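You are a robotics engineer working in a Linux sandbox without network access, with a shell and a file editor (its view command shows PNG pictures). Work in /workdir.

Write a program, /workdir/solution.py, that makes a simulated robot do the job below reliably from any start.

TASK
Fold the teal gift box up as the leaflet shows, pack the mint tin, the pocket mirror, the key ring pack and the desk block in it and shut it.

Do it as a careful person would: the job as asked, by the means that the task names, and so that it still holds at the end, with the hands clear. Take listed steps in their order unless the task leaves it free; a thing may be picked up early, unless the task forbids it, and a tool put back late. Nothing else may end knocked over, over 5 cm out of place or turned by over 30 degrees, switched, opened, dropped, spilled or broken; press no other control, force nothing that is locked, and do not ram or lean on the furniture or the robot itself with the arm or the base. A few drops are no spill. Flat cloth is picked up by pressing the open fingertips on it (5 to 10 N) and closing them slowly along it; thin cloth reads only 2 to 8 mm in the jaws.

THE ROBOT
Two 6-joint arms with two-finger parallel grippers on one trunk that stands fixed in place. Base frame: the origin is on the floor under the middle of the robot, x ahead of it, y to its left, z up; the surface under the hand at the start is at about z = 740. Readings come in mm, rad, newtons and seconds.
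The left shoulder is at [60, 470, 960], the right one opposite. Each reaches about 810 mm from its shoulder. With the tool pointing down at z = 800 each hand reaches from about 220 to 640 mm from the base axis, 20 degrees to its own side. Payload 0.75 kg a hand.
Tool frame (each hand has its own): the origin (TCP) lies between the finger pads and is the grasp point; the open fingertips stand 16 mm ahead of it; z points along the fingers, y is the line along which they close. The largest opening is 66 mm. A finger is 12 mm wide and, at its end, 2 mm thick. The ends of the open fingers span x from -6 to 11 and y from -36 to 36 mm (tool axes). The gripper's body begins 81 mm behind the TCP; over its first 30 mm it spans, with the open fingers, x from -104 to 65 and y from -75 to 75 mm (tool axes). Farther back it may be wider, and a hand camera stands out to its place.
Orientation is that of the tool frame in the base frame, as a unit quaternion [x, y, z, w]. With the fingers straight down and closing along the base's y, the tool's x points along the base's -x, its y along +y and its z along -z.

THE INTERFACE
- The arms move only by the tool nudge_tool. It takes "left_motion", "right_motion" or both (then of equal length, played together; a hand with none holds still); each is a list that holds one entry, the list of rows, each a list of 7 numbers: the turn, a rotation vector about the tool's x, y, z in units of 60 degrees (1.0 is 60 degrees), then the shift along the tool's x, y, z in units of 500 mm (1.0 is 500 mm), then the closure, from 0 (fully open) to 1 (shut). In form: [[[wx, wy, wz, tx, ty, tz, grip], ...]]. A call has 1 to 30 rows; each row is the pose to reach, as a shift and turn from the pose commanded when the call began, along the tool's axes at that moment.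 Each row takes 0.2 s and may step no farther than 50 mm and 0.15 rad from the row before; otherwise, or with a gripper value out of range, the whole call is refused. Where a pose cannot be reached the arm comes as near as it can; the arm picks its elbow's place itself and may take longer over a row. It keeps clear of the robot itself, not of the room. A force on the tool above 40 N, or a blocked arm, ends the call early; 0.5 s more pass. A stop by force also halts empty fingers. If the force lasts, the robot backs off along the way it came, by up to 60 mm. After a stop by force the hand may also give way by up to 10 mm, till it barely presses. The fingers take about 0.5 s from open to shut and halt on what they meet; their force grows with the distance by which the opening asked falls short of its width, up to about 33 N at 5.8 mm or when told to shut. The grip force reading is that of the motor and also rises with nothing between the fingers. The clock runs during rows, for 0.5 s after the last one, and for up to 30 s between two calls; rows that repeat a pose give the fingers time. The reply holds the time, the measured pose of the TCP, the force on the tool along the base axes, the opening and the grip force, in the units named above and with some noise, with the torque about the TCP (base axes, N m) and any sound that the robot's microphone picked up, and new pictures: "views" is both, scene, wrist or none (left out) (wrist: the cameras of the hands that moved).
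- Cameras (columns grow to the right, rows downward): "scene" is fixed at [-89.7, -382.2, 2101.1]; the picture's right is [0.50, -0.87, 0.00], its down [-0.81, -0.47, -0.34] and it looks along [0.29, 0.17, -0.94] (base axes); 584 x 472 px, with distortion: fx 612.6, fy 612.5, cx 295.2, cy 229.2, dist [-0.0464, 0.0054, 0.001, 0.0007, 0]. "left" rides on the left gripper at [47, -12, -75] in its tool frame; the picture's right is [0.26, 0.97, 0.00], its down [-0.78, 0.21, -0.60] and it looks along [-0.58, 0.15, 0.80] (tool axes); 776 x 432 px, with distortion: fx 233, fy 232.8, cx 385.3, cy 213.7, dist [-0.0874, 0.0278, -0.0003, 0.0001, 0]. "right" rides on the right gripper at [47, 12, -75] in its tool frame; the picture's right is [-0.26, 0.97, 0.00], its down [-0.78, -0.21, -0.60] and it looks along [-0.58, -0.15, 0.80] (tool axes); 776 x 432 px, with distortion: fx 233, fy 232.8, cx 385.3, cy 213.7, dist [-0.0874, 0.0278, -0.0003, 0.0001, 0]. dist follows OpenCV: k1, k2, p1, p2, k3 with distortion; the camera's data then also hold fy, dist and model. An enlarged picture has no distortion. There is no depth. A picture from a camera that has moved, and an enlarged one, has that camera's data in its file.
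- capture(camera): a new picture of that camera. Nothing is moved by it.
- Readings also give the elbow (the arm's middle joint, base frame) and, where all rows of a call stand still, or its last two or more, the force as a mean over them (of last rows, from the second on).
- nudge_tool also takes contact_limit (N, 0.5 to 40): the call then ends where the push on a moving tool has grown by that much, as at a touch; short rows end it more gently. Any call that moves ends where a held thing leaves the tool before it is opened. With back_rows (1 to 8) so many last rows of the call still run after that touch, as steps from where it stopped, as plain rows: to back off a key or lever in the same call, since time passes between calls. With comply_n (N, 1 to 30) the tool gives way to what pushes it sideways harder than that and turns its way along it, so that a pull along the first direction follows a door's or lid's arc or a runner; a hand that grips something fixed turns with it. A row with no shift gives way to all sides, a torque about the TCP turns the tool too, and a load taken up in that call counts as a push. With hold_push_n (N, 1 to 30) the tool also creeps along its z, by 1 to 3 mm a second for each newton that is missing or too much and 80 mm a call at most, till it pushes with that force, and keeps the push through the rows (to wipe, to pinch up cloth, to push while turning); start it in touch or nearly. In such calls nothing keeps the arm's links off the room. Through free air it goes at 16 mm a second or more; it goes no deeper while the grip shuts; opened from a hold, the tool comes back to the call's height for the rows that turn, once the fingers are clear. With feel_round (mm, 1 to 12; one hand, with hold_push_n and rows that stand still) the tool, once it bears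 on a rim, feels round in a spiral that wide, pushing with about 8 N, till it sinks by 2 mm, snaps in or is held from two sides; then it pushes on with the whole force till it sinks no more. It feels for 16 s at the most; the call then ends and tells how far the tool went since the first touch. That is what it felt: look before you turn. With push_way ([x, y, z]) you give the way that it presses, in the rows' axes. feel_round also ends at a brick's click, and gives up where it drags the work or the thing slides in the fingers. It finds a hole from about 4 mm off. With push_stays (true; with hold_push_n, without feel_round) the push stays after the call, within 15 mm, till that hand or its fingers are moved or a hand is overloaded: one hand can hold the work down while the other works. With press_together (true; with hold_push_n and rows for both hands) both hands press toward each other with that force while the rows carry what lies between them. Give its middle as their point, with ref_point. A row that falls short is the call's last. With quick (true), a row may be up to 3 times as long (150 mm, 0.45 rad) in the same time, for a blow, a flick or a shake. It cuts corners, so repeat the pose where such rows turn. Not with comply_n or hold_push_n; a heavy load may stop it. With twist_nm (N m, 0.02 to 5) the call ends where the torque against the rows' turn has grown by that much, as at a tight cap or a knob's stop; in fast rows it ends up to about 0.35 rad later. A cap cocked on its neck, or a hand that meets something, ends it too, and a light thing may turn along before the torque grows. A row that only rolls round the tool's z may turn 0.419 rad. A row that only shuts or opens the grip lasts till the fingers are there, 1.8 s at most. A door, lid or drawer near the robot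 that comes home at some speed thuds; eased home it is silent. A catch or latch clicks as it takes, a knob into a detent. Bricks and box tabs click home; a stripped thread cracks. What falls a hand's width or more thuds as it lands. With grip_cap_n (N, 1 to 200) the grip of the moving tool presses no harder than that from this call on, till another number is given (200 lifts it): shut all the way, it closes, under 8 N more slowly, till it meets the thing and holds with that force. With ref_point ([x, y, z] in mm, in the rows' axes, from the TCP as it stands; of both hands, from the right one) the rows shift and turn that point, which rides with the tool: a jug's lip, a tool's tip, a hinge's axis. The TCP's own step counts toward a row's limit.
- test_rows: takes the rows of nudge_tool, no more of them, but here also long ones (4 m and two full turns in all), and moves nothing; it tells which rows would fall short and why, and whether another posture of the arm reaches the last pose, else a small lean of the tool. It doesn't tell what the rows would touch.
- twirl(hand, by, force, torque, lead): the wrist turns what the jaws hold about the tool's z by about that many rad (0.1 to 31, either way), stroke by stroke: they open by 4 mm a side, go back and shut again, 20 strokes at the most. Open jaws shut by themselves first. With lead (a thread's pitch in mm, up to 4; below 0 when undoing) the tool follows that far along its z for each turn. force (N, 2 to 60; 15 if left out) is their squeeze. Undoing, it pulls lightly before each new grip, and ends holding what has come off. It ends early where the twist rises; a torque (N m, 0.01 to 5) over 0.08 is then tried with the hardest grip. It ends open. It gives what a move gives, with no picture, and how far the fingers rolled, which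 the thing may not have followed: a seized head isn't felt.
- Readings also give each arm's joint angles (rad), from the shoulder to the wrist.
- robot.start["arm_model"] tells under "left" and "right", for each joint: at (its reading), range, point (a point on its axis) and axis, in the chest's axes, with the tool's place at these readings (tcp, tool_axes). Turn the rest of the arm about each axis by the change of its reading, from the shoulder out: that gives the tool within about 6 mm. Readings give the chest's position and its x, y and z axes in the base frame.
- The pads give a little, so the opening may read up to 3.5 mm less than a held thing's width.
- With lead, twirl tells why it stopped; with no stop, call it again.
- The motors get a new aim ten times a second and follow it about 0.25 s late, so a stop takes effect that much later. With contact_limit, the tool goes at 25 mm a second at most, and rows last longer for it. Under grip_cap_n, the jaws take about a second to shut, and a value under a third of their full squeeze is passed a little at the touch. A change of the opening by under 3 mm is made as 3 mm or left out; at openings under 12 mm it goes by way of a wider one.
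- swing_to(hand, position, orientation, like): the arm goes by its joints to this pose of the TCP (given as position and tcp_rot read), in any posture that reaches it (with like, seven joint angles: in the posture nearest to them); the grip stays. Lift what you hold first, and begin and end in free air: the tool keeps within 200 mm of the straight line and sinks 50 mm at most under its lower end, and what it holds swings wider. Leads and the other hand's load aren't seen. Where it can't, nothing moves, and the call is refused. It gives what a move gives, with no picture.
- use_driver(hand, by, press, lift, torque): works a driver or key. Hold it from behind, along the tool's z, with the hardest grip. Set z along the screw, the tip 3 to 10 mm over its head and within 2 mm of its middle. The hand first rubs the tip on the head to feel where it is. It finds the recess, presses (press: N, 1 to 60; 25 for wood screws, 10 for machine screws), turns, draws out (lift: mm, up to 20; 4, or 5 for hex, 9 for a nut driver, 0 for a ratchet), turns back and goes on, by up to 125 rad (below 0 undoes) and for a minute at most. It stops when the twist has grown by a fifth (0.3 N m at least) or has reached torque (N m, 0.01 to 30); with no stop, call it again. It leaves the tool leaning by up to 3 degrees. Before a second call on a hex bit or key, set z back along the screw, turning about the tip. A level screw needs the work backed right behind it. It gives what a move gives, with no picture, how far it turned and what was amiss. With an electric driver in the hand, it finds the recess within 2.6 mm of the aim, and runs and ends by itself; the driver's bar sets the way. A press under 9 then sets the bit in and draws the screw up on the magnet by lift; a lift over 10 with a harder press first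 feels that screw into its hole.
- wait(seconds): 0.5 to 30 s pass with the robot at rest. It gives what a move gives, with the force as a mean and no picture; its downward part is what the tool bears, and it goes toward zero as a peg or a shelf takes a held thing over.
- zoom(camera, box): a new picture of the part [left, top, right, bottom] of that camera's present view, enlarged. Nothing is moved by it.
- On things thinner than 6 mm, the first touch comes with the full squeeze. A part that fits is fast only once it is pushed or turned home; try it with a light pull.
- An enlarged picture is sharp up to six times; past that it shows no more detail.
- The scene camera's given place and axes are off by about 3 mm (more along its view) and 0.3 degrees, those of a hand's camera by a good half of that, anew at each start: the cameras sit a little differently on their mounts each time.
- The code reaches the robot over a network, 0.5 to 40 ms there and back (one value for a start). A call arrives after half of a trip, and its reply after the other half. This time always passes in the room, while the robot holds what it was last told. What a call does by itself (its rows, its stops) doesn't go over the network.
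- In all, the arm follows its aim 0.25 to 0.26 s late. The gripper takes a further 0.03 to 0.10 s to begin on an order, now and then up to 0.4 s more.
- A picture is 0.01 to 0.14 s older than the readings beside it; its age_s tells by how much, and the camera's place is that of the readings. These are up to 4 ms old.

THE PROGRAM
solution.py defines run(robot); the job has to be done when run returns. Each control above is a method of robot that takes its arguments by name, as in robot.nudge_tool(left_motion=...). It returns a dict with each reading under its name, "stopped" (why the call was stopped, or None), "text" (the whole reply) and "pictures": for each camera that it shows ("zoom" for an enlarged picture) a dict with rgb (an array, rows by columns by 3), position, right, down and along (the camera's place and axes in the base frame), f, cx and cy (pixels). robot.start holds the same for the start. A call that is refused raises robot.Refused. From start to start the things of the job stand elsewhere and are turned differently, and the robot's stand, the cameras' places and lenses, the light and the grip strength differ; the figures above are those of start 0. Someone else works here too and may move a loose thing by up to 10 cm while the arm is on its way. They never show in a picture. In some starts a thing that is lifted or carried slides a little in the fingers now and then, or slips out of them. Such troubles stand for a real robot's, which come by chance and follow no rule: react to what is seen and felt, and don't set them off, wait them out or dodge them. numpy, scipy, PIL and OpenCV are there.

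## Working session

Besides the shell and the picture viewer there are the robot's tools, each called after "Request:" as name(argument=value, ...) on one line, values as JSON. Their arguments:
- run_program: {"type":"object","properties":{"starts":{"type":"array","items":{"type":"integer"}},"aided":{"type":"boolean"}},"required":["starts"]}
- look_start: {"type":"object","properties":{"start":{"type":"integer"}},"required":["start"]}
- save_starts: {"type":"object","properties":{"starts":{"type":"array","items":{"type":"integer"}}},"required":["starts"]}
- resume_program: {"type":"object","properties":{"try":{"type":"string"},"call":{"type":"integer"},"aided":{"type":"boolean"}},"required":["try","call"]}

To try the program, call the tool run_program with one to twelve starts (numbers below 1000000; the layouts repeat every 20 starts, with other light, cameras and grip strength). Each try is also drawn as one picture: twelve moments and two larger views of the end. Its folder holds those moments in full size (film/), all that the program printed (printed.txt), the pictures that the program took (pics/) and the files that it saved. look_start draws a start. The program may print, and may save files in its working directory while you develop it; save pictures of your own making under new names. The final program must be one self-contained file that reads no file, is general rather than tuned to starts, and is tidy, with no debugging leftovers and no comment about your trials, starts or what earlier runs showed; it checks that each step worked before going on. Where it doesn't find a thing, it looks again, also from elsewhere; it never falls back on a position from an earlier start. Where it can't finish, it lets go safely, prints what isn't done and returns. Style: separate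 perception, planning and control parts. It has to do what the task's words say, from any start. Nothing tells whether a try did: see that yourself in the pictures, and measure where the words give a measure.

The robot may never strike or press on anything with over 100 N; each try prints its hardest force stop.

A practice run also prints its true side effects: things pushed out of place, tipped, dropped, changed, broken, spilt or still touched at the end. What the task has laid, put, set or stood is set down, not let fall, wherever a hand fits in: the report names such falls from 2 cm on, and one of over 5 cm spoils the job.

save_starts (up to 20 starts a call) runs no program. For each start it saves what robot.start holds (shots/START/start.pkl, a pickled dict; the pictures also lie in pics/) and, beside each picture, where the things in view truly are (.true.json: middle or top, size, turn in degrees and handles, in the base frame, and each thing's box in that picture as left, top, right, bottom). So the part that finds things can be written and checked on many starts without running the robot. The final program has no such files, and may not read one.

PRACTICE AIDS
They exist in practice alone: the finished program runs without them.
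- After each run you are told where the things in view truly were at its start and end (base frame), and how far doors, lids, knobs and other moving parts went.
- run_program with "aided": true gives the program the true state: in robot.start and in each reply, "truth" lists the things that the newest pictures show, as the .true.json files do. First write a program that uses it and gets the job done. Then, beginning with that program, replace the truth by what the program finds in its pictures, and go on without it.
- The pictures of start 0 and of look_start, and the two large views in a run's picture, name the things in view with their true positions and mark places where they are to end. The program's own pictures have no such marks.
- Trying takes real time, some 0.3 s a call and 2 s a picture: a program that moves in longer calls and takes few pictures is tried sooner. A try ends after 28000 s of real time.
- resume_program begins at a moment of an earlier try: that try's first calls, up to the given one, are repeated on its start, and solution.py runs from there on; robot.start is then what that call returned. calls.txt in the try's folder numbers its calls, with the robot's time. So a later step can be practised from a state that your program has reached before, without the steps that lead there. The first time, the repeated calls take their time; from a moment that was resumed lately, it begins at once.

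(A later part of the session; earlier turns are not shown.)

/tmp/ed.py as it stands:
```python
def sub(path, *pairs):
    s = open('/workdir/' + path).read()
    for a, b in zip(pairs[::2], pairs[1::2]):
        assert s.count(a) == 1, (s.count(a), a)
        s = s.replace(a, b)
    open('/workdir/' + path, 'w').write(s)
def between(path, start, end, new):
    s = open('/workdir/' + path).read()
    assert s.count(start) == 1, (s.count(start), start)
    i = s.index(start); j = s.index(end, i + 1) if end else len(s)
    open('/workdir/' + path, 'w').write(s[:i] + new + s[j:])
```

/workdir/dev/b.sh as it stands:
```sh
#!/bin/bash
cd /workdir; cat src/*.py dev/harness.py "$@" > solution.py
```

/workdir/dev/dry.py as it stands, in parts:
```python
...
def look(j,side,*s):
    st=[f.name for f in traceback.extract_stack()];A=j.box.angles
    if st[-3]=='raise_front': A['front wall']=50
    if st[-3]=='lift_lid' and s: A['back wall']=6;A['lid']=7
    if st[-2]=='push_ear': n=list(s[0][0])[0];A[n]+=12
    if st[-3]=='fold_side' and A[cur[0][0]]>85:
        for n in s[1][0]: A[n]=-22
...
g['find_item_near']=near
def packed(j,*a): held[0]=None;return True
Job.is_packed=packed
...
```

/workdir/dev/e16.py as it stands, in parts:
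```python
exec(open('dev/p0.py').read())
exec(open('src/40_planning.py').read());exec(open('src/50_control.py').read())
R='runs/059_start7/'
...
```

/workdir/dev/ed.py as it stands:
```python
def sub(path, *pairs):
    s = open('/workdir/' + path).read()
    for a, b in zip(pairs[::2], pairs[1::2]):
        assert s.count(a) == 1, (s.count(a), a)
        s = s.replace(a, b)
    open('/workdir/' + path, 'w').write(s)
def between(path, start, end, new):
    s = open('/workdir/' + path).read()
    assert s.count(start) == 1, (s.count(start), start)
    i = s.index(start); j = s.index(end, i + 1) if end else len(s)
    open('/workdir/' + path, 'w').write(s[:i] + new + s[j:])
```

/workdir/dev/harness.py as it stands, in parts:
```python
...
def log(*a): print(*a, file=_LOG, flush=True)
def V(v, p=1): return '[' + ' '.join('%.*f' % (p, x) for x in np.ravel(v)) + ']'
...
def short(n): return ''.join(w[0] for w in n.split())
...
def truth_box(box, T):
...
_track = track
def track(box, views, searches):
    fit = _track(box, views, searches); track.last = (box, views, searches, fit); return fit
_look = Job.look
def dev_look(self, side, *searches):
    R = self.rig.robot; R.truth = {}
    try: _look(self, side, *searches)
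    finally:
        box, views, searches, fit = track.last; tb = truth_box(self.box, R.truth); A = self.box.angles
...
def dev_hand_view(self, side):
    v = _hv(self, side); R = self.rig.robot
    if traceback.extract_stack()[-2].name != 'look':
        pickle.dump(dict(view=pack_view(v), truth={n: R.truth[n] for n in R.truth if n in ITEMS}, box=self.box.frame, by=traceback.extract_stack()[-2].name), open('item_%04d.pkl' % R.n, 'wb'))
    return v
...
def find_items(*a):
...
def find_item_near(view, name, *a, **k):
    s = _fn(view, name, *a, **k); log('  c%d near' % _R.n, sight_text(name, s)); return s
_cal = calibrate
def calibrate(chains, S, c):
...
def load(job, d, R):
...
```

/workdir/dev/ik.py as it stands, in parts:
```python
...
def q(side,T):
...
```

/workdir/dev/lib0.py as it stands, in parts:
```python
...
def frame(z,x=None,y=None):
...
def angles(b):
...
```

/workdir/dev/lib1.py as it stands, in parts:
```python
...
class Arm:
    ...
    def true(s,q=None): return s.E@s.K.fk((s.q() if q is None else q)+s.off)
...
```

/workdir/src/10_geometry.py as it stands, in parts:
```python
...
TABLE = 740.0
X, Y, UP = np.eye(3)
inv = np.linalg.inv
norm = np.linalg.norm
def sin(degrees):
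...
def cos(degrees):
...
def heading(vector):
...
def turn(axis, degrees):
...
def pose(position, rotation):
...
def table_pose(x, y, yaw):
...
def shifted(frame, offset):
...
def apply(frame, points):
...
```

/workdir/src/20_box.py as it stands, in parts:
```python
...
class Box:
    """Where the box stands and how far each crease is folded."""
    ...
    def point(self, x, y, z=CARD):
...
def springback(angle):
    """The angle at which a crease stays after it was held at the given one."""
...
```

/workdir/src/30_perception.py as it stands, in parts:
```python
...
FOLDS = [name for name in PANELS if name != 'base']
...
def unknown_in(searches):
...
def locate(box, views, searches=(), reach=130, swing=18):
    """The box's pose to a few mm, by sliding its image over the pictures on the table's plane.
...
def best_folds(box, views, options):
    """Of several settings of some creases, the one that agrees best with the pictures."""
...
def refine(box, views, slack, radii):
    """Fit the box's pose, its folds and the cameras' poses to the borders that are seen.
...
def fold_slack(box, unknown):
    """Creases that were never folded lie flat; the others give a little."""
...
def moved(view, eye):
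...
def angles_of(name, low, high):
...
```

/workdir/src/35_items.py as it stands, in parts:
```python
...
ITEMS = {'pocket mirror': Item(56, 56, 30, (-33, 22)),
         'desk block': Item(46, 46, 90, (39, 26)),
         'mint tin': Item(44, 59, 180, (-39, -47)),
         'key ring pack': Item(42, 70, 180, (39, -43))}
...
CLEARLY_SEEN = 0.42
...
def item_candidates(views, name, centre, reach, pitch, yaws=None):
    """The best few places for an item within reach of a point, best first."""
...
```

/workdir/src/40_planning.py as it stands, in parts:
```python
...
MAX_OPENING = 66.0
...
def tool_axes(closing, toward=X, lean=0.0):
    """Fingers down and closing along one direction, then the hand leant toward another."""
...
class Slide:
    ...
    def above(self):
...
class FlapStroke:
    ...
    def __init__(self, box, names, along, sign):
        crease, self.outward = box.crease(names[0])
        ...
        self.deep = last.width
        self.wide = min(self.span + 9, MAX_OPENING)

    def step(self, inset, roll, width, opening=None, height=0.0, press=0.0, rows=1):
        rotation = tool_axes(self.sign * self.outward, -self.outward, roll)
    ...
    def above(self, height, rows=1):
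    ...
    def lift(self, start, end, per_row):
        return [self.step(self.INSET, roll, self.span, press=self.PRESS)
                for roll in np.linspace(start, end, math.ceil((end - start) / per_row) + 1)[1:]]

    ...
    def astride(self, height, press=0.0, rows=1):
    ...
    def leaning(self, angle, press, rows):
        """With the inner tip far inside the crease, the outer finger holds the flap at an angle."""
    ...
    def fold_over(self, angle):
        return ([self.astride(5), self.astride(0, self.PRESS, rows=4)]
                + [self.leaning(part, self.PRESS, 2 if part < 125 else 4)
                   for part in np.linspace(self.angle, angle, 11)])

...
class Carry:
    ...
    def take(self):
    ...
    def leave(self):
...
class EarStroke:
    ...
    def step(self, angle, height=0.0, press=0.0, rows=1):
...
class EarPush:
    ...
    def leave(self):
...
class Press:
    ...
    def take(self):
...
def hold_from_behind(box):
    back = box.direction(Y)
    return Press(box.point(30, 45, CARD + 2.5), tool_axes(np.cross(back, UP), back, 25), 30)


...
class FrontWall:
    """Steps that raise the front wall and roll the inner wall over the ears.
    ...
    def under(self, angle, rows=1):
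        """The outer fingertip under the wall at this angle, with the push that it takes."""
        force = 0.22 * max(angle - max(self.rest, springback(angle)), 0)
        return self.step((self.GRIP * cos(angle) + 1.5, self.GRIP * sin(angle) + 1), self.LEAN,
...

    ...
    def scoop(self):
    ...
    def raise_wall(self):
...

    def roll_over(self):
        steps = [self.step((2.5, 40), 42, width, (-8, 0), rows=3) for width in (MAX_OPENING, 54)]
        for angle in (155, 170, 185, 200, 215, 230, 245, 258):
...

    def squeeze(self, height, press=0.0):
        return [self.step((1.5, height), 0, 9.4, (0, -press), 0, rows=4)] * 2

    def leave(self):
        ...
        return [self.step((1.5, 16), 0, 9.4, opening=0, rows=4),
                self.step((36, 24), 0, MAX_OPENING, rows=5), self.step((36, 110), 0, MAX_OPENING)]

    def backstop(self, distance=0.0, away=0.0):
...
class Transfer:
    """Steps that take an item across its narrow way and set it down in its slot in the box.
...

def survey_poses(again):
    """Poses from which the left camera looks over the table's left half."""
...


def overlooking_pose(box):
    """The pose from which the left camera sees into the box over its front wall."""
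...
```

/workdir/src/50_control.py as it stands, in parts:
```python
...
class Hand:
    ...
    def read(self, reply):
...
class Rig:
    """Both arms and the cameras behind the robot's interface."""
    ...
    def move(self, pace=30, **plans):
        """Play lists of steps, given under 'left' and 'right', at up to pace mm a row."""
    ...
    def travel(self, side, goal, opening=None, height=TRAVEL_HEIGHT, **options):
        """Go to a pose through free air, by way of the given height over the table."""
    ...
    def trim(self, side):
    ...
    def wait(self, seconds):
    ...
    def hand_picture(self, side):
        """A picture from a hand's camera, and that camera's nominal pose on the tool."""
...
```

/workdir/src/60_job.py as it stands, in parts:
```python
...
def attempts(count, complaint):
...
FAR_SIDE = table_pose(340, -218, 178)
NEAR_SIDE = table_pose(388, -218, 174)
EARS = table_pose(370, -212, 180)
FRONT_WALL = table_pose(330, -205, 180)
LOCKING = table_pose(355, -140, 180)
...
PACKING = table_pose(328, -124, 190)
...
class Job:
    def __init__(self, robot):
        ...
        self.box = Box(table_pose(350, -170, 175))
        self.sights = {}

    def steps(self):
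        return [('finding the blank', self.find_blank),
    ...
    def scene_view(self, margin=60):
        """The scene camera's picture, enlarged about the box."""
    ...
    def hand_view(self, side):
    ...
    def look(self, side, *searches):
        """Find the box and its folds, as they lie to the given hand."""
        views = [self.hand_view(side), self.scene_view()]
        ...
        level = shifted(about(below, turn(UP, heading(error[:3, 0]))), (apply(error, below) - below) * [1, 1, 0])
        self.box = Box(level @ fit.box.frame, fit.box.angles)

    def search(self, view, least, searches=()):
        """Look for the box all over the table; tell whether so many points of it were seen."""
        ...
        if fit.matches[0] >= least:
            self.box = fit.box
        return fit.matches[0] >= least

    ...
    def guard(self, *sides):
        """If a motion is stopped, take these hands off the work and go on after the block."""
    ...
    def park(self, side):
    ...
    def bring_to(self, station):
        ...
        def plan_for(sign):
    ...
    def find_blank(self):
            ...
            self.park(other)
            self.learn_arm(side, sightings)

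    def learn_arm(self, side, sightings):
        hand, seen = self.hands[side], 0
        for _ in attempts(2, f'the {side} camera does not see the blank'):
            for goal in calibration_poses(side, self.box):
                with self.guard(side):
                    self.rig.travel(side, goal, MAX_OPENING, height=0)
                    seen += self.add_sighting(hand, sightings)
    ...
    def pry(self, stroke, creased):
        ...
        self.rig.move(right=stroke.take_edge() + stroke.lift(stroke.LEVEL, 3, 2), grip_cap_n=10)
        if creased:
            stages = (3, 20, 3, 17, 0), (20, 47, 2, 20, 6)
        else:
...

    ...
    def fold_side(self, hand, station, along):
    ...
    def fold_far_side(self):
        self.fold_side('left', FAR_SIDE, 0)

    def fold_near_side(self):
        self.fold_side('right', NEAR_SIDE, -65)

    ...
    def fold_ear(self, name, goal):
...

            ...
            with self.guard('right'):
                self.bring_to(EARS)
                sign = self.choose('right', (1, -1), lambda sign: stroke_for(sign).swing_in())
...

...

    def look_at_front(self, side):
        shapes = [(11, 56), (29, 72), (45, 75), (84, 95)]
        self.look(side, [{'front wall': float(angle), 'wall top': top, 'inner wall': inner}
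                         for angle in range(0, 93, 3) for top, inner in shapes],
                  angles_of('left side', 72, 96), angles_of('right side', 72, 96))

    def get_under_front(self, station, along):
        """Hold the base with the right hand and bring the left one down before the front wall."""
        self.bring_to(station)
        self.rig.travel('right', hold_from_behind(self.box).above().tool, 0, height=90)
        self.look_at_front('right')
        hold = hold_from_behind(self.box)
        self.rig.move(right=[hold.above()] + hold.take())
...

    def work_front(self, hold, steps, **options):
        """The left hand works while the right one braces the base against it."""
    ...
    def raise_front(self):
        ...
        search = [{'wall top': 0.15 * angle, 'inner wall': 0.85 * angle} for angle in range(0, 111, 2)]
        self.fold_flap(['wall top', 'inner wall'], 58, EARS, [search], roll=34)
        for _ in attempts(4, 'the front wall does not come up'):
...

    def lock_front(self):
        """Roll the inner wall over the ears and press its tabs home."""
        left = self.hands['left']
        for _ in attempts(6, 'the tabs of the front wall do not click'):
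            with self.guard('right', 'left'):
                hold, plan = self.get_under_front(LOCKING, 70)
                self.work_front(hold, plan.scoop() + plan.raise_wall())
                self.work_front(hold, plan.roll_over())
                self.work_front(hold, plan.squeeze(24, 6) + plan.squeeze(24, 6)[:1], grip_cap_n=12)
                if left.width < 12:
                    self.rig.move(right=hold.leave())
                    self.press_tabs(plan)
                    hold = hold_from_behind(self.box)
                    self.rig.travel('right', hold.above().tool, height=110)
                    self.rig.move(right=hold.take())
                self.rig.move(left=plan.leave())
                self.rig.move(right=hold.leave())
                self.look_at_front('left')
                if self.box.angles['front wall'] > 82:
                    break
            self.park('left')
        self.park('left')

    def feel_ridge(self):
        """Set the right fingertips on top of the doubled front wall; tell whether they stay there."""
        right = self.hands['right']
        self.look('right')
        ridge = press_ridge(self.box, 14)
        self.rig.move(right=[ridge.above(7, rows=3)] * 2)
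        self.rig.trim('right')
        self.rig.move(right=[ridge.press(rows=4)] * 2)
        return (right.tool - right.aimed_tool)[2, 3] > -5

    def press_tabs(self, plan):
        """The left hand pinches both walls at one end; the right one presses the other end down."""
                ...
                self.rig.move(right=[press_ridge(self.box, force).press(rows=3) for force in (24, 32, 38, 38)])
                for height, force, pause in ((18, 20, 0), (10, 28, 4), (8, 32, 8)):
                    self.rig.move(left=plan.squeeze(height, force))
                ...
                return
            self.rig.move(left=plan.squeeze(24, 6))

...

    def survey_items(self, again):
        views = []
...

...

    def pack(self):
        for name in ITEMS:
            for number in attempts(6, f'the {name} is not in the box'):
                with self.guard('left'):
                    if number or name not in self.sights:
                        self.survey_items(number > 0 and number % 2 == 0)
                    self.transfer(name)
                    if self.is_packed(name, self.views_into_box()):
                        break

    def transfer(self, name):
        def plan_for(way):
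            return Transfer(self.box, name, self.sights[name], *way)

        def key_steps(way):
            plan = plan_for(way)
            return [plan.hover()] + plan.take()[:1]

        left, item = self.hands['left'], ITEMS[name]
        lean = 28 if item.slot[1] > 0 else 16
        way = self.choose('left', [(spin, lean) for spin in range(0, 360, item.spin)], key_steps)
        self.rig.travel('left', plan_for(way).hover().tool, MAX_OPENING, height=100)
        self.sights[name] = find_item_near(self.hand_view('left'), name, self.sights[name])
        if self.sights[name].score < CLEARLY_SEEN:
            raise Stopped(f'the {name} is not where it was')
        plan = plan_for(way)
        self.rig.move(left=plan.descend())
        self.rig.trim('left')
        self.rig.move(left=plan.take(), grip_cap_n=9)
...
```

```bash
cd /workdir; cat > /tmp/a.py <<'E'
exec(open('dev/ed.py').read())
between('src/30_perception.py','def fold_slack(','def moved(','''def fold_slack(box, unknown, give):
    """Creases that were never folded lie flat; the others give a little."""
    return [10 if name in unknown else give if abs(box.angles[name]) > 1 else 0.05 for name in FOLDS]


def track(box, views, searches):
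    """Find the box again. Each search lists the settings that some creases may now have."""
    box = Box(locate(box, views, searches), box.angles)
    for radii, give in (((12, 8, 5, 4), 0.05), ((5, 3, 2, 2), 3)):
        for options in searches:
            box.angles.update(best_folds(box, views, options))
        fit = refine(box, views, [10, 10, 3] + fold_slack(box, unknown_in(searches), give), radii)
        box, views = fit.box, [moved(view, eye) for view, eye in zip(views, fit.eyes)]
    return fit


''')
E
python3 /tmp/a.py; python3 dev/e17.py 'runs/059_start[37]/look_0[0-3]*.pkl' 'runs/059_start1*/look_0[0-3]*.pkl' 'runs/059_start0/look_0[0-3]*.pkl' 'runs/058*/look_0[0-3]*.pkl' | cut -c1-150 | grep -v "'wt'\|be': (1[02]" | head -70;  python3 dev/e18.py 058_start14:359 059_start13:353 059_start3:358
```

```text
244 mean t 0.36314715742622944
runs/058_start14 46 median [-1.1 -1.1  0.2] locate max [ 7.9 22.1  2. ] min matches 14
runs/059_start0 45 median [7.8 6.7 1.2] locate max [3.  4.  1.1] min matches 55
runs/059_start13 46 median [ 0.1 -4.5 -0.8] locate max [5.8 3.3 0.8] min matches 61
    0149 [-1.  -0.3 -0.1] [138, 398] {'rfe': (8, 0), 'rs': (-2, 8), 'rbe': (8, 0)}
    0341 [-1.   0.4  0.3] [61, 410] {'fw': (8, 0)}
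    0353 [-0.5  0.4  0.3] [136, 396] {'iw': (43, 55), 'fw': (8, 0)}
runs/059_start15 14 median [ 2.5 -1.6  0.2] locate max [5.  1.3 0.9] min matches 126
runs/059_start17 32 median [-1.2 -0.1 -0.3] locate max [4.  3.2 0.9] min matches 36
    0219 [ 0.  0. -0.] [55, 395] {'lbe': (47, 55)}
runs/059_start3 47 median [3.5 6.7 0.3] locate max [3.6 5.1 1.1] min matches 34
    0093 [ 0.6  0.3 -0.2] [420] {'ls': (22, 31)}
    0296 [ 0.9 -0.8  0.1] [79, 268] {'iw': (46, 53)}
runs/059_start7 14 median [-4.8 -4.7 -0.3] locate max [5.3 1.1 1.3] min matches 130
058_start14:359 [13, 72] {'fw': (-3, 50, 0), 'wt': (84, 12, 34), 'iw': (95, 55, 56), 'rfe': (81, 81, 86)}
059_start13:353 [129, 422] {'fw': (9, 4, 0), 'iw': (45, 50, 55), 'rs': (82, 89, 88)}
059_start3:358 [114, 161] {'lfe': (80, 80, 85)}
```

View /workdir/pics/m.png

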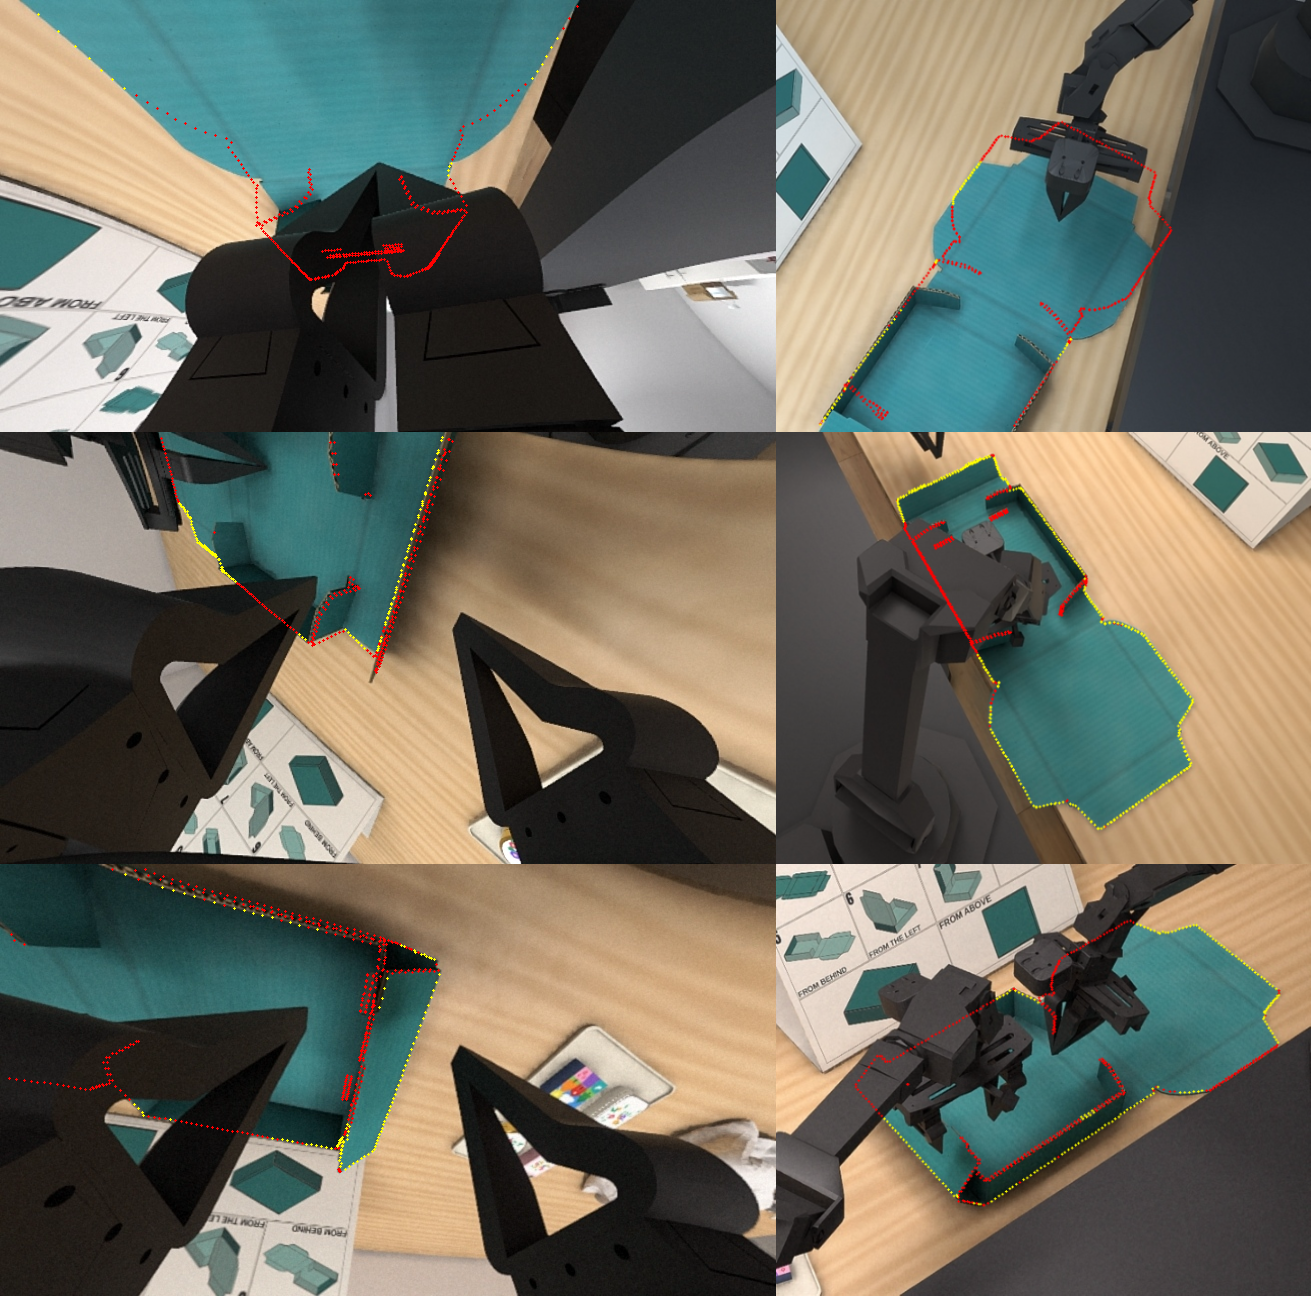

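```bash
cd /workdir; cat dev/ik.py; python3 - <<'E'
import json,numpy as np,glob
for s in range(20):
    T={}
    for f in glob.glob(f'/workdir/shots/{s}/pics/*.true.json'):
        for t in json.load(open(f))['things']: T[t['name']]=t
    if s==0: print([ (n) for n in T if 'gift box ' not in n]); print([t for n,t in T.items() if 'tray' in n])
    b=T['teal gift box'];tr=[t for n,t in T.items() if 'tray' in n][0]
    a=np.radians(tr['yaw']);R=np.array([[np.cos(a),-np.sin(a)],[np.sin(a),np.cos(a)]]);sz=np.array(tr['size'][:2])/2
    C=np.array([tr['centre'][:2]+R@(sz*[i,j]) for i in(1,-1) for j in (1,-1)]);C=C[np.argsort(C[:,1])]
    oth=[(n[:6],np.round(t['centre'][:2]).astype(int).tolist()) for n,t in T.items() if 'gift' not in n and 'tray' not in n and n not in('mint tin','pocket mirror','key ring pack','desk block') and 'centre' in t and t['centre'][1]<200 and 'leaf' not in n]
    print(s,np.round(b['centre'][:2]),round(b['yaw'])%360,'tray',C[0].round(),C[1].round(),oth)
E
```

```text
import pickle,os,numpy as np
os.makedirs('/tmp/dry',exist_ok=True);os.chdir('/tmp/dry')
exec(open('/workdir/solution.py').read())
ST=pickle.load(open('/workdir/shots/10/start.pkl','rb'));H={s:Hand(s,ST) for s in ('left','right')}
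def q(side,T):
    j=H[side].chain.posture(T)
    return None if j is None else np.degrees(j).round()
['teal gift box', 'mint tin', 'pocket mirror', 'key ring pack', 'desk block', 'order tray']
[{'name': 'order tray', 'centre': [388.0, 152.0, 744.0], 'size': [170.0, 220.0, 8.0], 'yaw': 51.0, 'tilt': 0, 'foot_top_z': [740.0, 748.0], 'box': [271, 21, 465, 211]}]
0 [ 296. -215.] 185 tray [420.  17.] [527. 149.] []
1 [ 315. -196.] 167 tray [460.  35.] [240.  35.] []
2 [ 350. -127.] 167 tray [445. 105.] [303. 198.] []
3 [ 319. -169.] 170 tray [478. 104.] [264. 154.] []
4 [ 328. -100.] 165 tray [460. 135.] [240. 135.] []
5 [ 289. -190.] 170 tray [460.  85.] [240.  85.] []
6 [ 385. -257.] 156 tray [379.  27.] [575. 127.] []
7 [ 307. -256.] 175 tray [369.  27.] [246. 145.] []
8 [ 359. -234.] 151 tray [391.  23.] [527. 125.] []
9 [ 290. -250.] 198 tray [460.  35.] [240.  35.] []
10 [ 406. -191.] 162 tray [538.  91.] [372. 129.] []
11 [ 404. -222.] 163 tray [349.  20.] [566.  58.] []
12 [ 363. -276.] 180 tray [265.  26.] [484.  45.] []
13 [ 417. -102.] 159 tray [560. 135.] [340. 135.] []
14 [384. -36.] 183 tray [510. 185.] [290. 185.] []
15 [ 377. -240.] 196 tray [241.   0.] [460.   4.] []
16 [ 347. -155.] 168 tray [255.  89.] [424. 110.] []
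17 [ 373. -258.] 181 tray [498. -28.] [289.  40.] []
18 [ 305. -254.] 178 tray [456.  22.] [291.  63.] []
19 [ 384. -186.] 192 tray [460.  85.] [240.  85.] []
```

```bash
cd /workdir; dev/b.sh; python3 - <<'E'
exec(open('dev/ik.py').read())
for st,al in ((LOCKING,70),(LOCKING,40),(LOCKING,0),(FRONT_WALL,0)):
    F=FrontWall(Box(st),al)
    print(st[:2,3],al)
    for lean,w in ((55,62),(50,60),(46,58),(42,58),(20,30),(0,9)): print('  ',lean,q('left',F.step((2.5,20),lean,w).tool))
print(np.degrees(H['left'].chain.limits).round().tolist())
E
grep -n "front \|ridge" runs/059_start13/out.txt runs/059_start0/out.txt | cut -c14-170 | head -24
```

```text
[ 355. -140.] 70
   55 [ 57.  40. 104. 116.  30. -50.]
   50 [ 58.  39. 102. 104.  25. -37.]
   46 [ 59.  39. 100.  90.  22. -23.]
   42 [60. 39. 97. 73. 21. -6.]
   20 [63. 44. 80. 14. 39. 53.]
   0 [66. 54. 57.  0. 68. 66.]
[ 355. -140.] 40
   55 [ 54.  42. 100. 108.  31. -44.]
   50 [ 55.  41.  97.  95.  26. -31.]
   46 [ 55.  41.  95.  82.  24. -17.]
   42 [56. 41. 92. 67. 24. -2.]
   20 [60. 46. 75. 15. 42. 51.]
   0 [63. 58. 50.  0. 72. 63.]
[ 355. -140.] 0
   55 [ 50.  45.  93.  98.  32. -36.]
   50 [ 51.  44.  90.  85.  29. -23.]
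   46 [ 51.  44.  88.  73.  28. -10.]
   42 [52. 45. 85. 60. 28.  3.]
   20 [57. 50. 67. 15. 47. 48.]
   0 [60. 64. 38.  0. 78. 60.]
[ 330. -205.] 0
   55 [ 57.  50.  82.  93.  27. -24.]
   50 [58. 50. 78. 76. 25. -7.]
   46 [58. 50. 75. 61. 26.  8.]
   42 [59. 51. 72. 48. 28. 22.]
   20 [62. 61. 46. 11. 56. 57.]
   0 None
[[-175.0, 175.0], [-104.0, 70.0], [2.0, 178.0], [-175.0, 175.0], [-105.0, 126.0], [-175.0, 175.0]]
t13/out.txt:59:   c359 front fw=90 wt=11 iw=55 ls=85 rs=87 lfe=90 rfe=90 [330.0, -202.0, 741.0] l e[4 -1 5] F2 w65.9 r e[-3 -1 1] F21 w0.0
t13/out.txt:60:   c363 front fw=51 wt=11 iw=55 ls=85 rs=87 lfe=83 rfe=85 [330.0, -202.0, 741.0] l e[1 -2 -1] F-1 w65.5 r e[-3 -0 1] F22 w0.0
t13/out.txt:62:CKPT raise_front call 367 t 736 wall 1751 cpu 40
t13/out.txt:66:   c385 front fw=90 wt=11 iw=55 ls=84 rs=86 lfe=91 rfe=90 [352.0, -135.0, 741.0] l e[-1 1 1] F2 w65.9 r e[-1 -2 1] F25 w0.0
t13/out.txt:67:   c389 front fw=91 wt=16 iw=110 ls=85 rs=88 lfe=94 rfe=98 [353.0, -135.0, 741.0] l e[0 -1 22] F15 w21.8 r e[-0 -2 1] F27 w0.0
t13/out.txt:68:   c392 front fw=90 wt=25 iw=126 ls=86 rs=88 lfe=90 rfe=90 [353.0, -135.0, 741.0] l e[0 0 15] F15 w15.6 r e[-0 -2 1] F21 w0.0
t13/out.txt:72:   c409 front fw=90 wt=12 iw=72 ls=87 rs=88 lfe=90 rfe=90 [353.0, -134.0, 741.0] l e[-0 0 2] F5 w65.9 r e[-1 -1 1] F27 w0.0
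t13/out.txt:73:   c413 front fw=90 wt=19 iw=129 ls=88 rs=88 lfe=91 rfe=91 [354.0, -135.0, 741.0] l e[2 0 13] F9 w17.9 r e[-0 -2 1] F26 w0.0
t13/out.txt:74:   c416 front fw=90 wt=22 iw=132 ls=88 rs=89 lfe=90 rfe=90 [355.0, -135.0, 741.0] l e[2 -1 12] F10 w15.6 r e[-0 -2 1] F25 w0.0
t13/out.txt:78:   c433 front fw=90 wt=12 iw=78 ls=89 rs=89 lfe=90 rfe=90 [355.0, -135.0, 741.0] l e[0 -0 3] F5 w65.9 r e[-1 -2 1] F28 w0.0
t13/out.txt:79:   c437 front fw=90 wt=18 iw=132 ls=89 rs=89 lfe=90 rfe=90 [355.0, -135.0, 741.0] l e[2 1 11] F7 w17.9 r e[-0 -2 1] F25 w0.0
t13/out.txt:80:   c440 front fw=90 wt=23 iw=133 ls=89 rs=89 lfe=90 rfe=90 [356.0, -135.0, 741.0] l e[2 -1 11] F10 w15.6 r e[-0 -2 1] F28 w0.0
t13/out.txt:84:   c457 front fw=90 wt=12 iw=79 ls=89 rs=89 lfe=90 rfe=90 [356.0, -134.0, 741.0] l e[-1 -1 2] F3 w65.9 r e[0 -3 1] F25 w0.0
t13/out.txt:85:   c461 front fw=90 wt=18 iw=134 ls=89 rs=89 lfe=90 rfe=90 [356.0, -134.0, 741.0] l e[1 1 9] F5 w17.6 r e[0 -3 1] F24 w0.0
t13/out.txt:86:   c464 front fw=90 wt=23 iw=134 ls=89 rs=89 lfe=90 rfe=90 [356.0, -134.0, 741.0] l e[1 -1 9] F7 w16.0 r e[1 -3 2] F22 w0.0
t13/out.txt:90:   c481 front fw=90 wt=12 iw=80 ls=89 rs=89 lfe=90 rfe=90 [356.0, -134.0, 741.0] l e[-1 -1 3] F1 w65.9 r e[-1 -3 2] F23 w0.0
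t13/out.txt:91:   c485 front fw=90 wt=18 iw=135 ls=89 rs=89 lfe=90 rfe=90 [357.0, -134.0, 741.0] l e[2 0 10] F8 w16.8 r e[-0 -3 2] F27 w0.0
t13/out.txt:92:   c488 front fw=90 wt=24 iw=134 ls=89 rs=89 lfe=90 rfe=90 [357.0, -134.0, 741.0] l e[2 -1 10] F8 w15.2 r e[-0 -3 2] F24 w0.0
t13/out.txt:96:   c505 front fw=90 wt=12 iw=80 ls=89 rs=89 lfe=90 rfe=90 [357.0, -133.0, 741.0] l e[-2 -1 2] F4 w65.9 r e[0 -2 2] F23 w0.0
t13/out.txt:97:   c509 front fw=90 wt=18 iw=134 ls=89 rs=89 lfe=90 rfe=90 [357.0, -133.0, 741.0] l e[-0 1 10] F6 w17.6 r e[1 -2 2] F26 w0.0
t13/out.txt:98:   c512 front fw=90 wt=22 iw=134 ls=89 rs=89 lfe=90 rfe=90 [358.0, -133.0, 741.0] l e[-0 -1 9] F8 w15.6 r e[1 -2 2] F26 w0.0
t13/out.txt:100:FAILED the tabs of the front wall do not click
t0/out.txt:57:   c351 front fw=91 wt=12 iw=55 ls=84 rs=82 lfe=93 rfe=92 [323.0, -222.0, 741.0] l e[-1 -0 3] F2 w66.0 r e[-0 -2 2] F27 w0.0
t0/out.txt:58:   c355 front fw=52 wt=12 iw=55 ls=84 rs=82 lfe=82 rfe=81 [323.0, -222.0, 741.0] l e[0 1 0] F-2 w65.8 r e[0 -1 2] F25 w0.0
```

```bash
cd /workdir; for d in runs/058_* runs/059_*; do grep -h "STOP" $d/out.txt | grep -v "not where" | cut -c1-110 | sed "s|^|${d#runs/}|"; done | head -30; grep -A1 -B7 "^c137 " runs/059_start0/trace.txt | cut -c1-120; python3 - <<'E'
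import glob,re,collections,numpy as np
D=collections.defaultdict(list)
for f in glob.glob('/workdir/runs/05[89]_*/trace.txt'):
    for l in open(f):
        w=l.split()[1]
        for s,F in re.findall(r'([lr]) e\[[^\]]*\] F\[([^\]]*)\]',l):
            F=np.linalg.norm([float(x) for x in F.split()])
            if F>14: D[w,s].append(F)
for k,v in D.items(): print(k,len(v),np.percentile(v,[10,50,90,100]).round())
E
```

```text
058_start14  STOP c101 ['fold_flap', 'pinch_and_roll', 'move'] stopped in row 2 (right hand): the force on the tool passe
058_start14  STOP c456 ['lock_front', 'look_at_front', 'dev_look'] the box is not seen clearly
058_start14  STOP c460 ['lock_front', 'get_under_front', 'look_at_front'] the box is not seen clearly
058_start14  STOP c465 ['lock_front', 'look_at_front', 'dev_look'] the box is not seen clearly
058_start14  STOP c469 ['lock_front', 'get_under_front', 'look_at_front'] the box is not seen clearly
058_start14  STOP c474 ['lock_front', 'look_at_front', 'dev_look'] the box is not seen clearly
059_start0  STOP c137 ['fold_flap', 'pry', 'move'] stopped in row 3 (right hand): the force on the tool passed 
059_start0  STOP c331 ['raise_front', 'w', 'work_front'] stopped in row 20 (right hand): the force on the tool passed
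059_start13  STOP c81 ['fold_flap', 'pry', 'move'] stopped in row 13 (right hand): the force on the tool passed
059_start13  STOP c171 ['fold_flap', 'fold_over', 'move'] stopped in row 30 (right hand): the force on the tool passed
059_start13  STOP c342 ['raise_front', 'get_under_front', 'move'] stopped in row 9 (right hand): the force on the tool pa
059_start3  STOP c72 ['fold_flap', 'pry', 'move'] stopped in row 7 (right hand): the force on the tool passed 
c126 fold_flap/pry r e[1.6 0.7 4.0] F[0 -0 -3] w62.8 s0
c127 fold_flap/travel r e[1.8 1.3 4.2] F[3 4 -1] w66.0 s0
c130 pry/approach_flap r e[0.6 0.5 5.1] F[1 0 2] w62.8 s0
c131 approach_flap/trim r e[0.7 0.8 0.5] F[-2 -3 2] w62.8 s0
c132 fold_flap/pry r e[0.0 -0.3 0.9] F[-5 -3 26] w53.6 s8
c133 fold_flap/pry r e[0.2 -0.1 0.9] F[-5 -6 28] w53.2 s15
c135 fold_flap/pry r e[0.4 0.0 1.2] F[-4 -3 28] w52.6 s16
c137 fold_flap/pry r e[0.0 0.0 0.0] F[-0 -0 0] w46.8 s0
c138 guard/withdraw r e[3.7 3.5 7.5] F[2 2 -3] w66.0 s0
('bring_to/drag', 'r') 9 [15. 18. 22. 23.]
('fold_flap/pry', 'r') 110 [19. 28. 33. 36.]
('fold_flap/pinch_and_roll', 'r') 14 [22. 25. 27. 29.]
('fold_flap/fold_over', 'r') 11 [18. 21. 27. 27.]
('fold_ears/fold_ear', 'r') 55 [18. 23. 28. 34.]
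('raise_front/get_under_front', 'r') 5 [27. 30. 35. 36.]
('w/work_front', 'r') 39 [24. 27. 29. 36.]
('lock_front/get_under_front', 'r') 15 [23. 27. 29. 38.]
('w/work_front', 'l') 9 [15. 16. 19. 21.]
('bring_to/drag', 'l') 8 [14. 15. 17. 17.]
('raise_front/work_front', 'r') 2 [29. 31. 33. 34.]
('lock_front/work_front', 'r') 12 [19. 26. 29. 33.]
('lock_front/work_front', 'l') 1 [20. 20. 20. 20.]
('lock_front/press_tabs', 'l') 4 [17. 18. 20. 21.]
('lock_front/press_tabs', 'r') 1 [14. 14. 14. 14.]
```

```bash
cd /workdir; cat > /tmp/a.py <<'E'
exec(open('dev/ed.py').read())
P='src/40_planning.py';J='src/60_job.py'
between(P,'    def roll_over(self):\n        steps = [self.step((2.5, 40)','    def squeeze(self, height','''    def bend_in(self):
        """The inner finger lays the inner wall level while the outer one slides down the front wall."""
        return [self.step((3, 38), 42, 60, (-4, 0), rows=3), self.step((3, 20), 42, 58, (-6, -5), rows=6),
                self.step((2, 20), 42, 57, (-9, 0), rows=2)]

    def roll_over(self):
        """Close on both walls equally far from their ridge, so that neither fingertip has to slide."""
        steps, outer = [], np.array([1.5, 20])
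        for spread in (80, 68, 56, 44, 32, 20):
            top = np.interp(spread, [20, 90], [30, 12])
            hinge = np.array([-6.4 * sin(top), 51.6 + 6.4 * cos(top)])
            span = outer - hinge + [37 * sin(spread) + 1.4 * cos(spread), 37 * cos(spread) - 1.4 * sin(spread)]
            steps.append(self.step(outer, -heading(span), norm(span), (-9, 0), rows=4))
        return steps

''')
sub(P,'force = 0.22 * max(angle - max(self.rest, springback(angle)), 0)','force = 0.13 * max(angle - max(self.rest, springback(angle)), 0)',
 'tool_axes(np.cross(back, UP), back, 25), 30)','tool_axes(np.cross(back, UP), back, 25), 26)',
 '''        self.wide = min(self.span + 9, MAX_OPENING)
''','''        self.wide = min(self.span + 9, MAX_OPENING)
        self.press = self.PRESS
''','''        return [self.step(self.INSET, roll, self.span, press=self.PRESS)
                for roll in''','''        return [self.step(self.INSET, roll, self.span, press=self.press)
                for roll in''','''[self.astride(5), self.astride(0, self.PRESS, rows=4)]
                + [self.leaning(part, self.PRESS, 2''','''[self.astride(5), self.astride(0, 30, rows=4)]
                + [self.leaning(part, 30, 2''')
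sub(J,'''FRONT_WALL = table_pose''','''INNER_WALL = table_pose(338, -238, 180)
FRONT_WALL = table_pose''',
'''        self.sights = {}

    def steps''','''        self.setback = np.zeros(3)
        self.sights = {}

    def steps''',
'''            self.box = fit.box
        return fit.matches[0] >= least''','''            self.box.frame = fit.box.frame
        return fit.matches[0] >= least''',
'''            self.learn_arm(side, sightings)

''','''            self.learn_arm(side, sightings)
        self.setback = Y * np.clip(self.box.frame[1, 3] + 235, -20, 0)

    def clear_of_tray(self, station):
        """Where the blank lay far to the right, the tray may stand close by."""
        return shifted(station, self.setback)

''',
"self.fold_side('left', FAR_SIDE, 0)","self.fold_side('left', self.clear_of_tray(FAR_SIDE), 0)",
"self.fold_side('right', NEAR_SIDE, -65)","self.fold_side('right', self.clear_of_tray(NEAR_SIDE), -65)",
"self.bring_to(EARS)","self.bring_to(self.clear_of_tray(EARS))",
"58, EARS, [search]","58, INNER_WALL, [search]",
'''        if creased:
            stages''','''        stroke.press -= max(norm(self.hands['right'].force) - 27, 0)
        if creased:
            stages''')
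between(J,'    def look_at_front(','    def get_under_front(','''    def look_at_front(self, side):
        """Once the front wall is up, the inner wall may have been rolled over, or even locked."""
        angles = self.box.angles
        if angles['front wall'] < 30:
            shapes = [(wall, angles['wall top'], angles['inner wall']) for wall in range(0, 64, 3)]
        else:
            shapes = [(wall, top, inner) for wall in range(36, 67, 3)
                      for top, inner in ((11, 56), (15, 72), (35, 74))] + [(90, 84, 95)]
        self.look(side, [dict(zip(('front wall', 'wall top', 'inner wall'), shape)) for shape in shapes],
                  angles_of('left side', 72, 96), angles_of('right side', 72, 96))

''')
between(J,'    def lock_front(','    def feel_ridge(','''    def lock_front(self):
        """Roll the inner wall over the ears and press its tabs home."""
        for _ in attempts(6, 'the tabs of the front wall do not click'):
            with self.guard('right', 'left'):
                self.park('left')
                self.bring_to(LOCKING)
                self.rig.travel('left', overlooking_pose(self.box), MAX_OPENING)
                self.look_at_front('left')
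                if self.box.angles['front wall'] > 82:
                    break
                self.park('left')
                self.double_front()
        self.park('left')

    def double_front(self):
        hold, plan = self.get_under_front(LOCKING, 70)
        self.work_front(hold, plan.scoop() + plan.raise_wall() + plan.bend_in())
        self.rig.trim('left')
        self.work_front(hold, plan.roll_over())
        self.work_front(hold, plan.squeeze(20))
        self.rig.wait(6)
        if self.hands['left'].width < 12:
            self.rig.move(left=plan.squeeze(20), grip_cap_n=12)
            self.rig.move(right=hold.leave())
            self.press_tabs(plan)
            hold = hold_from_behind(self.box)
            self.rig.travel('right', hold.above().tool, height=110)
            self.rig.move(right=hold.take())
        self.rig.move(left=plan.leave())
        self.rig.move(right=hold.leave())

''')
sub(J,'((18, 20, 0), (10, 28, 4), (8, 32, 8))','((15, 20, 0), (9, 28, 4), (7, 32, 8))','self.rig.move(left=plan.squeeze(24, 6))','self.rig.move(left=plan.squeeze(20))')
E
python3 /tmp/a.py; grep -n "overlooking_pose" src/*.py | head
```

```text
src/40_planning.py:524:def overlooking_pose(box):
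src/60_job.py:379:                self.rig.travel('left', overlooking_pose(self.box), MAX_OPENING)
src/60_job.py:520:        self.rig.travel('left', overlooking_pose(self.box), MAX_OPENING)
```

```bash
cd /workdir; cat > /tmp/a.py <<'E'
exec(open('dev/ed.py').read())
P='src/40_planning.py';J='src/60_job.py'
between(J,'    def lock_front(','    def double_front(','''    def lock_front(self):
        """Roll the inner wall over the ears and press its tabs home."""
        for _ in attempts(6, 'the tabs of the front wall do not click'):
            with self.guard('right', 'left'):
                self.double_front()
            if self.check_front() > 82:
                return

    def check_front(self):
        with self.guard('left'):
            self.rig.travel('left', FrontWall(self.box, 70).overhead().tool, MAX_OPENING)
            self.look_at_front('left')
        self.park('left')
        return self.box.angles['front wall']

''')
sub(P,'''                self.step((36, 24), 0, MAX_OPENING, rows=5), self.step((36, 110), 0, MAX_OPENING)]
''','''                self.step((36, 24), 0, MAX_OPENING, rows=5), self.overhead()]

    def overhead(self):
        return self.step((36, 110), 0, MAX_OPENING)
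''')
E
python3 /tmp/a.py; python3 - <<'E'
exec(open('/workdir/dev/ed.py').read())
sub('dev/harness.py','''    fit = _track(box, views, searches); track.last = (box, views, searches, fit); return fit''','''    fit = _track(box, views, searches)
    if len(views) > 1: track.last = (box, views, searches, fit)
    return fit''')
sub('dev/dry.py',"if st[-3]=='raise_front': A['front wall']=50","if st[-3]=='raise_front': A['front wall']=50")
E
cat > dev/x1.py <<'E'

def peek(job, tag, names=('front wall', 'wall top', 'inner wall', 'left side', 'right side', 'left front ear', 'right front ear'), side=None):
    if 'DRY' in globals(): return
    R = job.rig.robot; R.truth = {}
    job.scene_view()
    if side: job.rig.hand_picture(side)
    T = R.truth; log('   c%d %s' % (R.n, tag), *['%s=%.0f' % (short(n), T[n]['now']) for n in names if n in T], V(T['']['centre'], 0) if '' in T else '', *['%s e%s F%.0f w%.1f' % (s[0], V((h.tool - h.aimed_tool)[:3, 3], 0), h.force[2], h.width) for s, h in job.hands.items()])
def after(name, f):
    o = getattr(Job, name)
    def w(j, *a, **k):
        x = o(j, *a, **k); f(j, x, *a); return x
    w.__name__ = name; setattr(Job, name, w)
after('work_front', lambda j, x, *a: peek(j, 'front', side='left'))
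after('feel_ridge', lambda j, x: peek(j, 'ridge %s' % x, side='right'))
_move = Rig.move
def dev_move(self, *a, **k):
    _move(self, *a, **k)
    if traceback.extract_stack()[-2].name == 'press_tabs': peek(_J, 'tabs', names=('front wall', 'wall top', 'inner wall'))
Rig.move = dev_move
def stages(job):
    global _J
    _J = job
    return [f for _, f in job.steps()]
E
dev/b.sh dev/x1.py; sed -i "s/if st\[-3\]=='raise_front'/if 'raise_front' in st and 'get_under_front' not in st and 'fold_flap' not in st and 'carry' not in st/" dev/dry.py; for s in 17 14; do python3 dev/dry.py $s; done
```

```text
17 sim 830 ['\n', 'DONE\n']
14 sim 834 ['\n', 'DONE\n']
```

```bash
cd /workdir; cat > /tmp/a.py <<'E'
exec(open('dev/ed.py').read())
P='src/40_planning.py';J='src/60_job.py'
between(J,'    def survey_items(','        def plan_for(way):\n            return Transfer','''    def pack(self):
        sights, surveys = {}, 0
        for _ in attempts(14, 'not all of the items are in the box'):
            with self.guard('left'):
                self.bring_to(PACKING)
                self.rig.travel('left', overlooking_pose(self.box), MAX_OPENING)
                inside = self.look('left')
                missing = [name for name in ITEMS if not self.is_packed(name, inside)]
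                if not missing:
                    return
                if missing[0] not in sights:
                    sights = find_items([inside] + self.survey(wide=surveys > 0), (400, 90), 290)
                    surveys += 1
                self.transfer(missing[0], sights.pop(missing[0]))

    def survey(self, wide):
        views = []
        for goal in survey_poses(wide):
            self.rig.travel('left', goal, MAX_OPENING)
            views.append(self.hand_view('left'))
        return views

    def is_packed(self, name, view):
        sight = item_candidates([view], name, self.box.point(*ITEMS[name].slot), 14, 1.0)[0]
        return sight.score > CLEARLY_SEEN

    def transfer(self, name, sight):
''')
sub(J,'Transfer(self.box, name, self.sights[name], *way)','Transfer(self.box, name, sight, *way)',
'''        self.sights[name] = find_item_near(self.hand_view('left'), name, self.sights[name])
        if self.sights[name].score''','''        sight = find_item_near(self.hand_view('left'), name, sight)
        if sight.score''','''        self.sights = {}
''','',
'''as they lie to the given hand."""''','''as they lie to the given hand; return that hand's view."""''',
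'''        self.box = Box(level @ fit.box.frame, fit.box.angles)
''','''        self.box = Box(level @ fit.box.frame, fit.box.angles)
        return views[0]
''')
between(P,'def survey_poses(','def overlooking_pose(','''def survey_poses(wide):
    """Poses from which the left camera looks over the table's left half."""
    places = [(330, 150, 0), (440, 160, 0), (400, 210, -70)]
    if wide:
        places += [(470, 280, 0), (360, 290, 0), (340, 20, 0), (450, 60, 0)]
    return [pose([x, y, TABLE + 190], tool_axes(turn(UP, yaw) @ Y)) for x, y, yaw in places]


''')
sub('dev/harness.py','    try: _look(self, side, *searches)','    try: return _look(self, side, *searches)',
 "if traceback.extract_stack()[-2].name != 'look':","if traceback.extract_stack()[-2].name != 'look' or traceback.extract_stack()[-4].name == 'pack':",
 "_cal = calibrate","""_ip = Job.is_packed
def dev_is_packed(self, name, view):
    x = _ip(self, name, view); s = item_candidates([view], name, self.box.point(*ITEMS[name].slot), 14, 1.0)[0]; t = _R.truth.get(name)
    print('   packed?', name[:4], '%.2f' % s.score, V(apply(inv(self.box.frame), [s.x, s.y, 0])[:2], 0), 'true', V(apply(inv(truth_box(self.box, _R.truth).frame), t['centre']), 0) if t else '', file=_LOG, end='\\n' if name == list(ITEMS)[-1] else '')
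    return x
Job.is_packed = dev_is_packed
_cal = calibrate""")
sub('dev/dry.py',"def packed(j,*a): held[0]=None;return True","done=set()\nafter('transfer',lambda j,n,s:done.add(n))\ndef packed(j,n,v): held[0]=None;return n in done")
E
python3 /tmp/a.py; dev/b.sh dev/x1.py; for s in 17 3; do python3 dev/dry.py $s; done
```

```text
17 sim 832 ['\n', 'DONE\n']
3 sim 833 ['\n', 'DONE\n']
```

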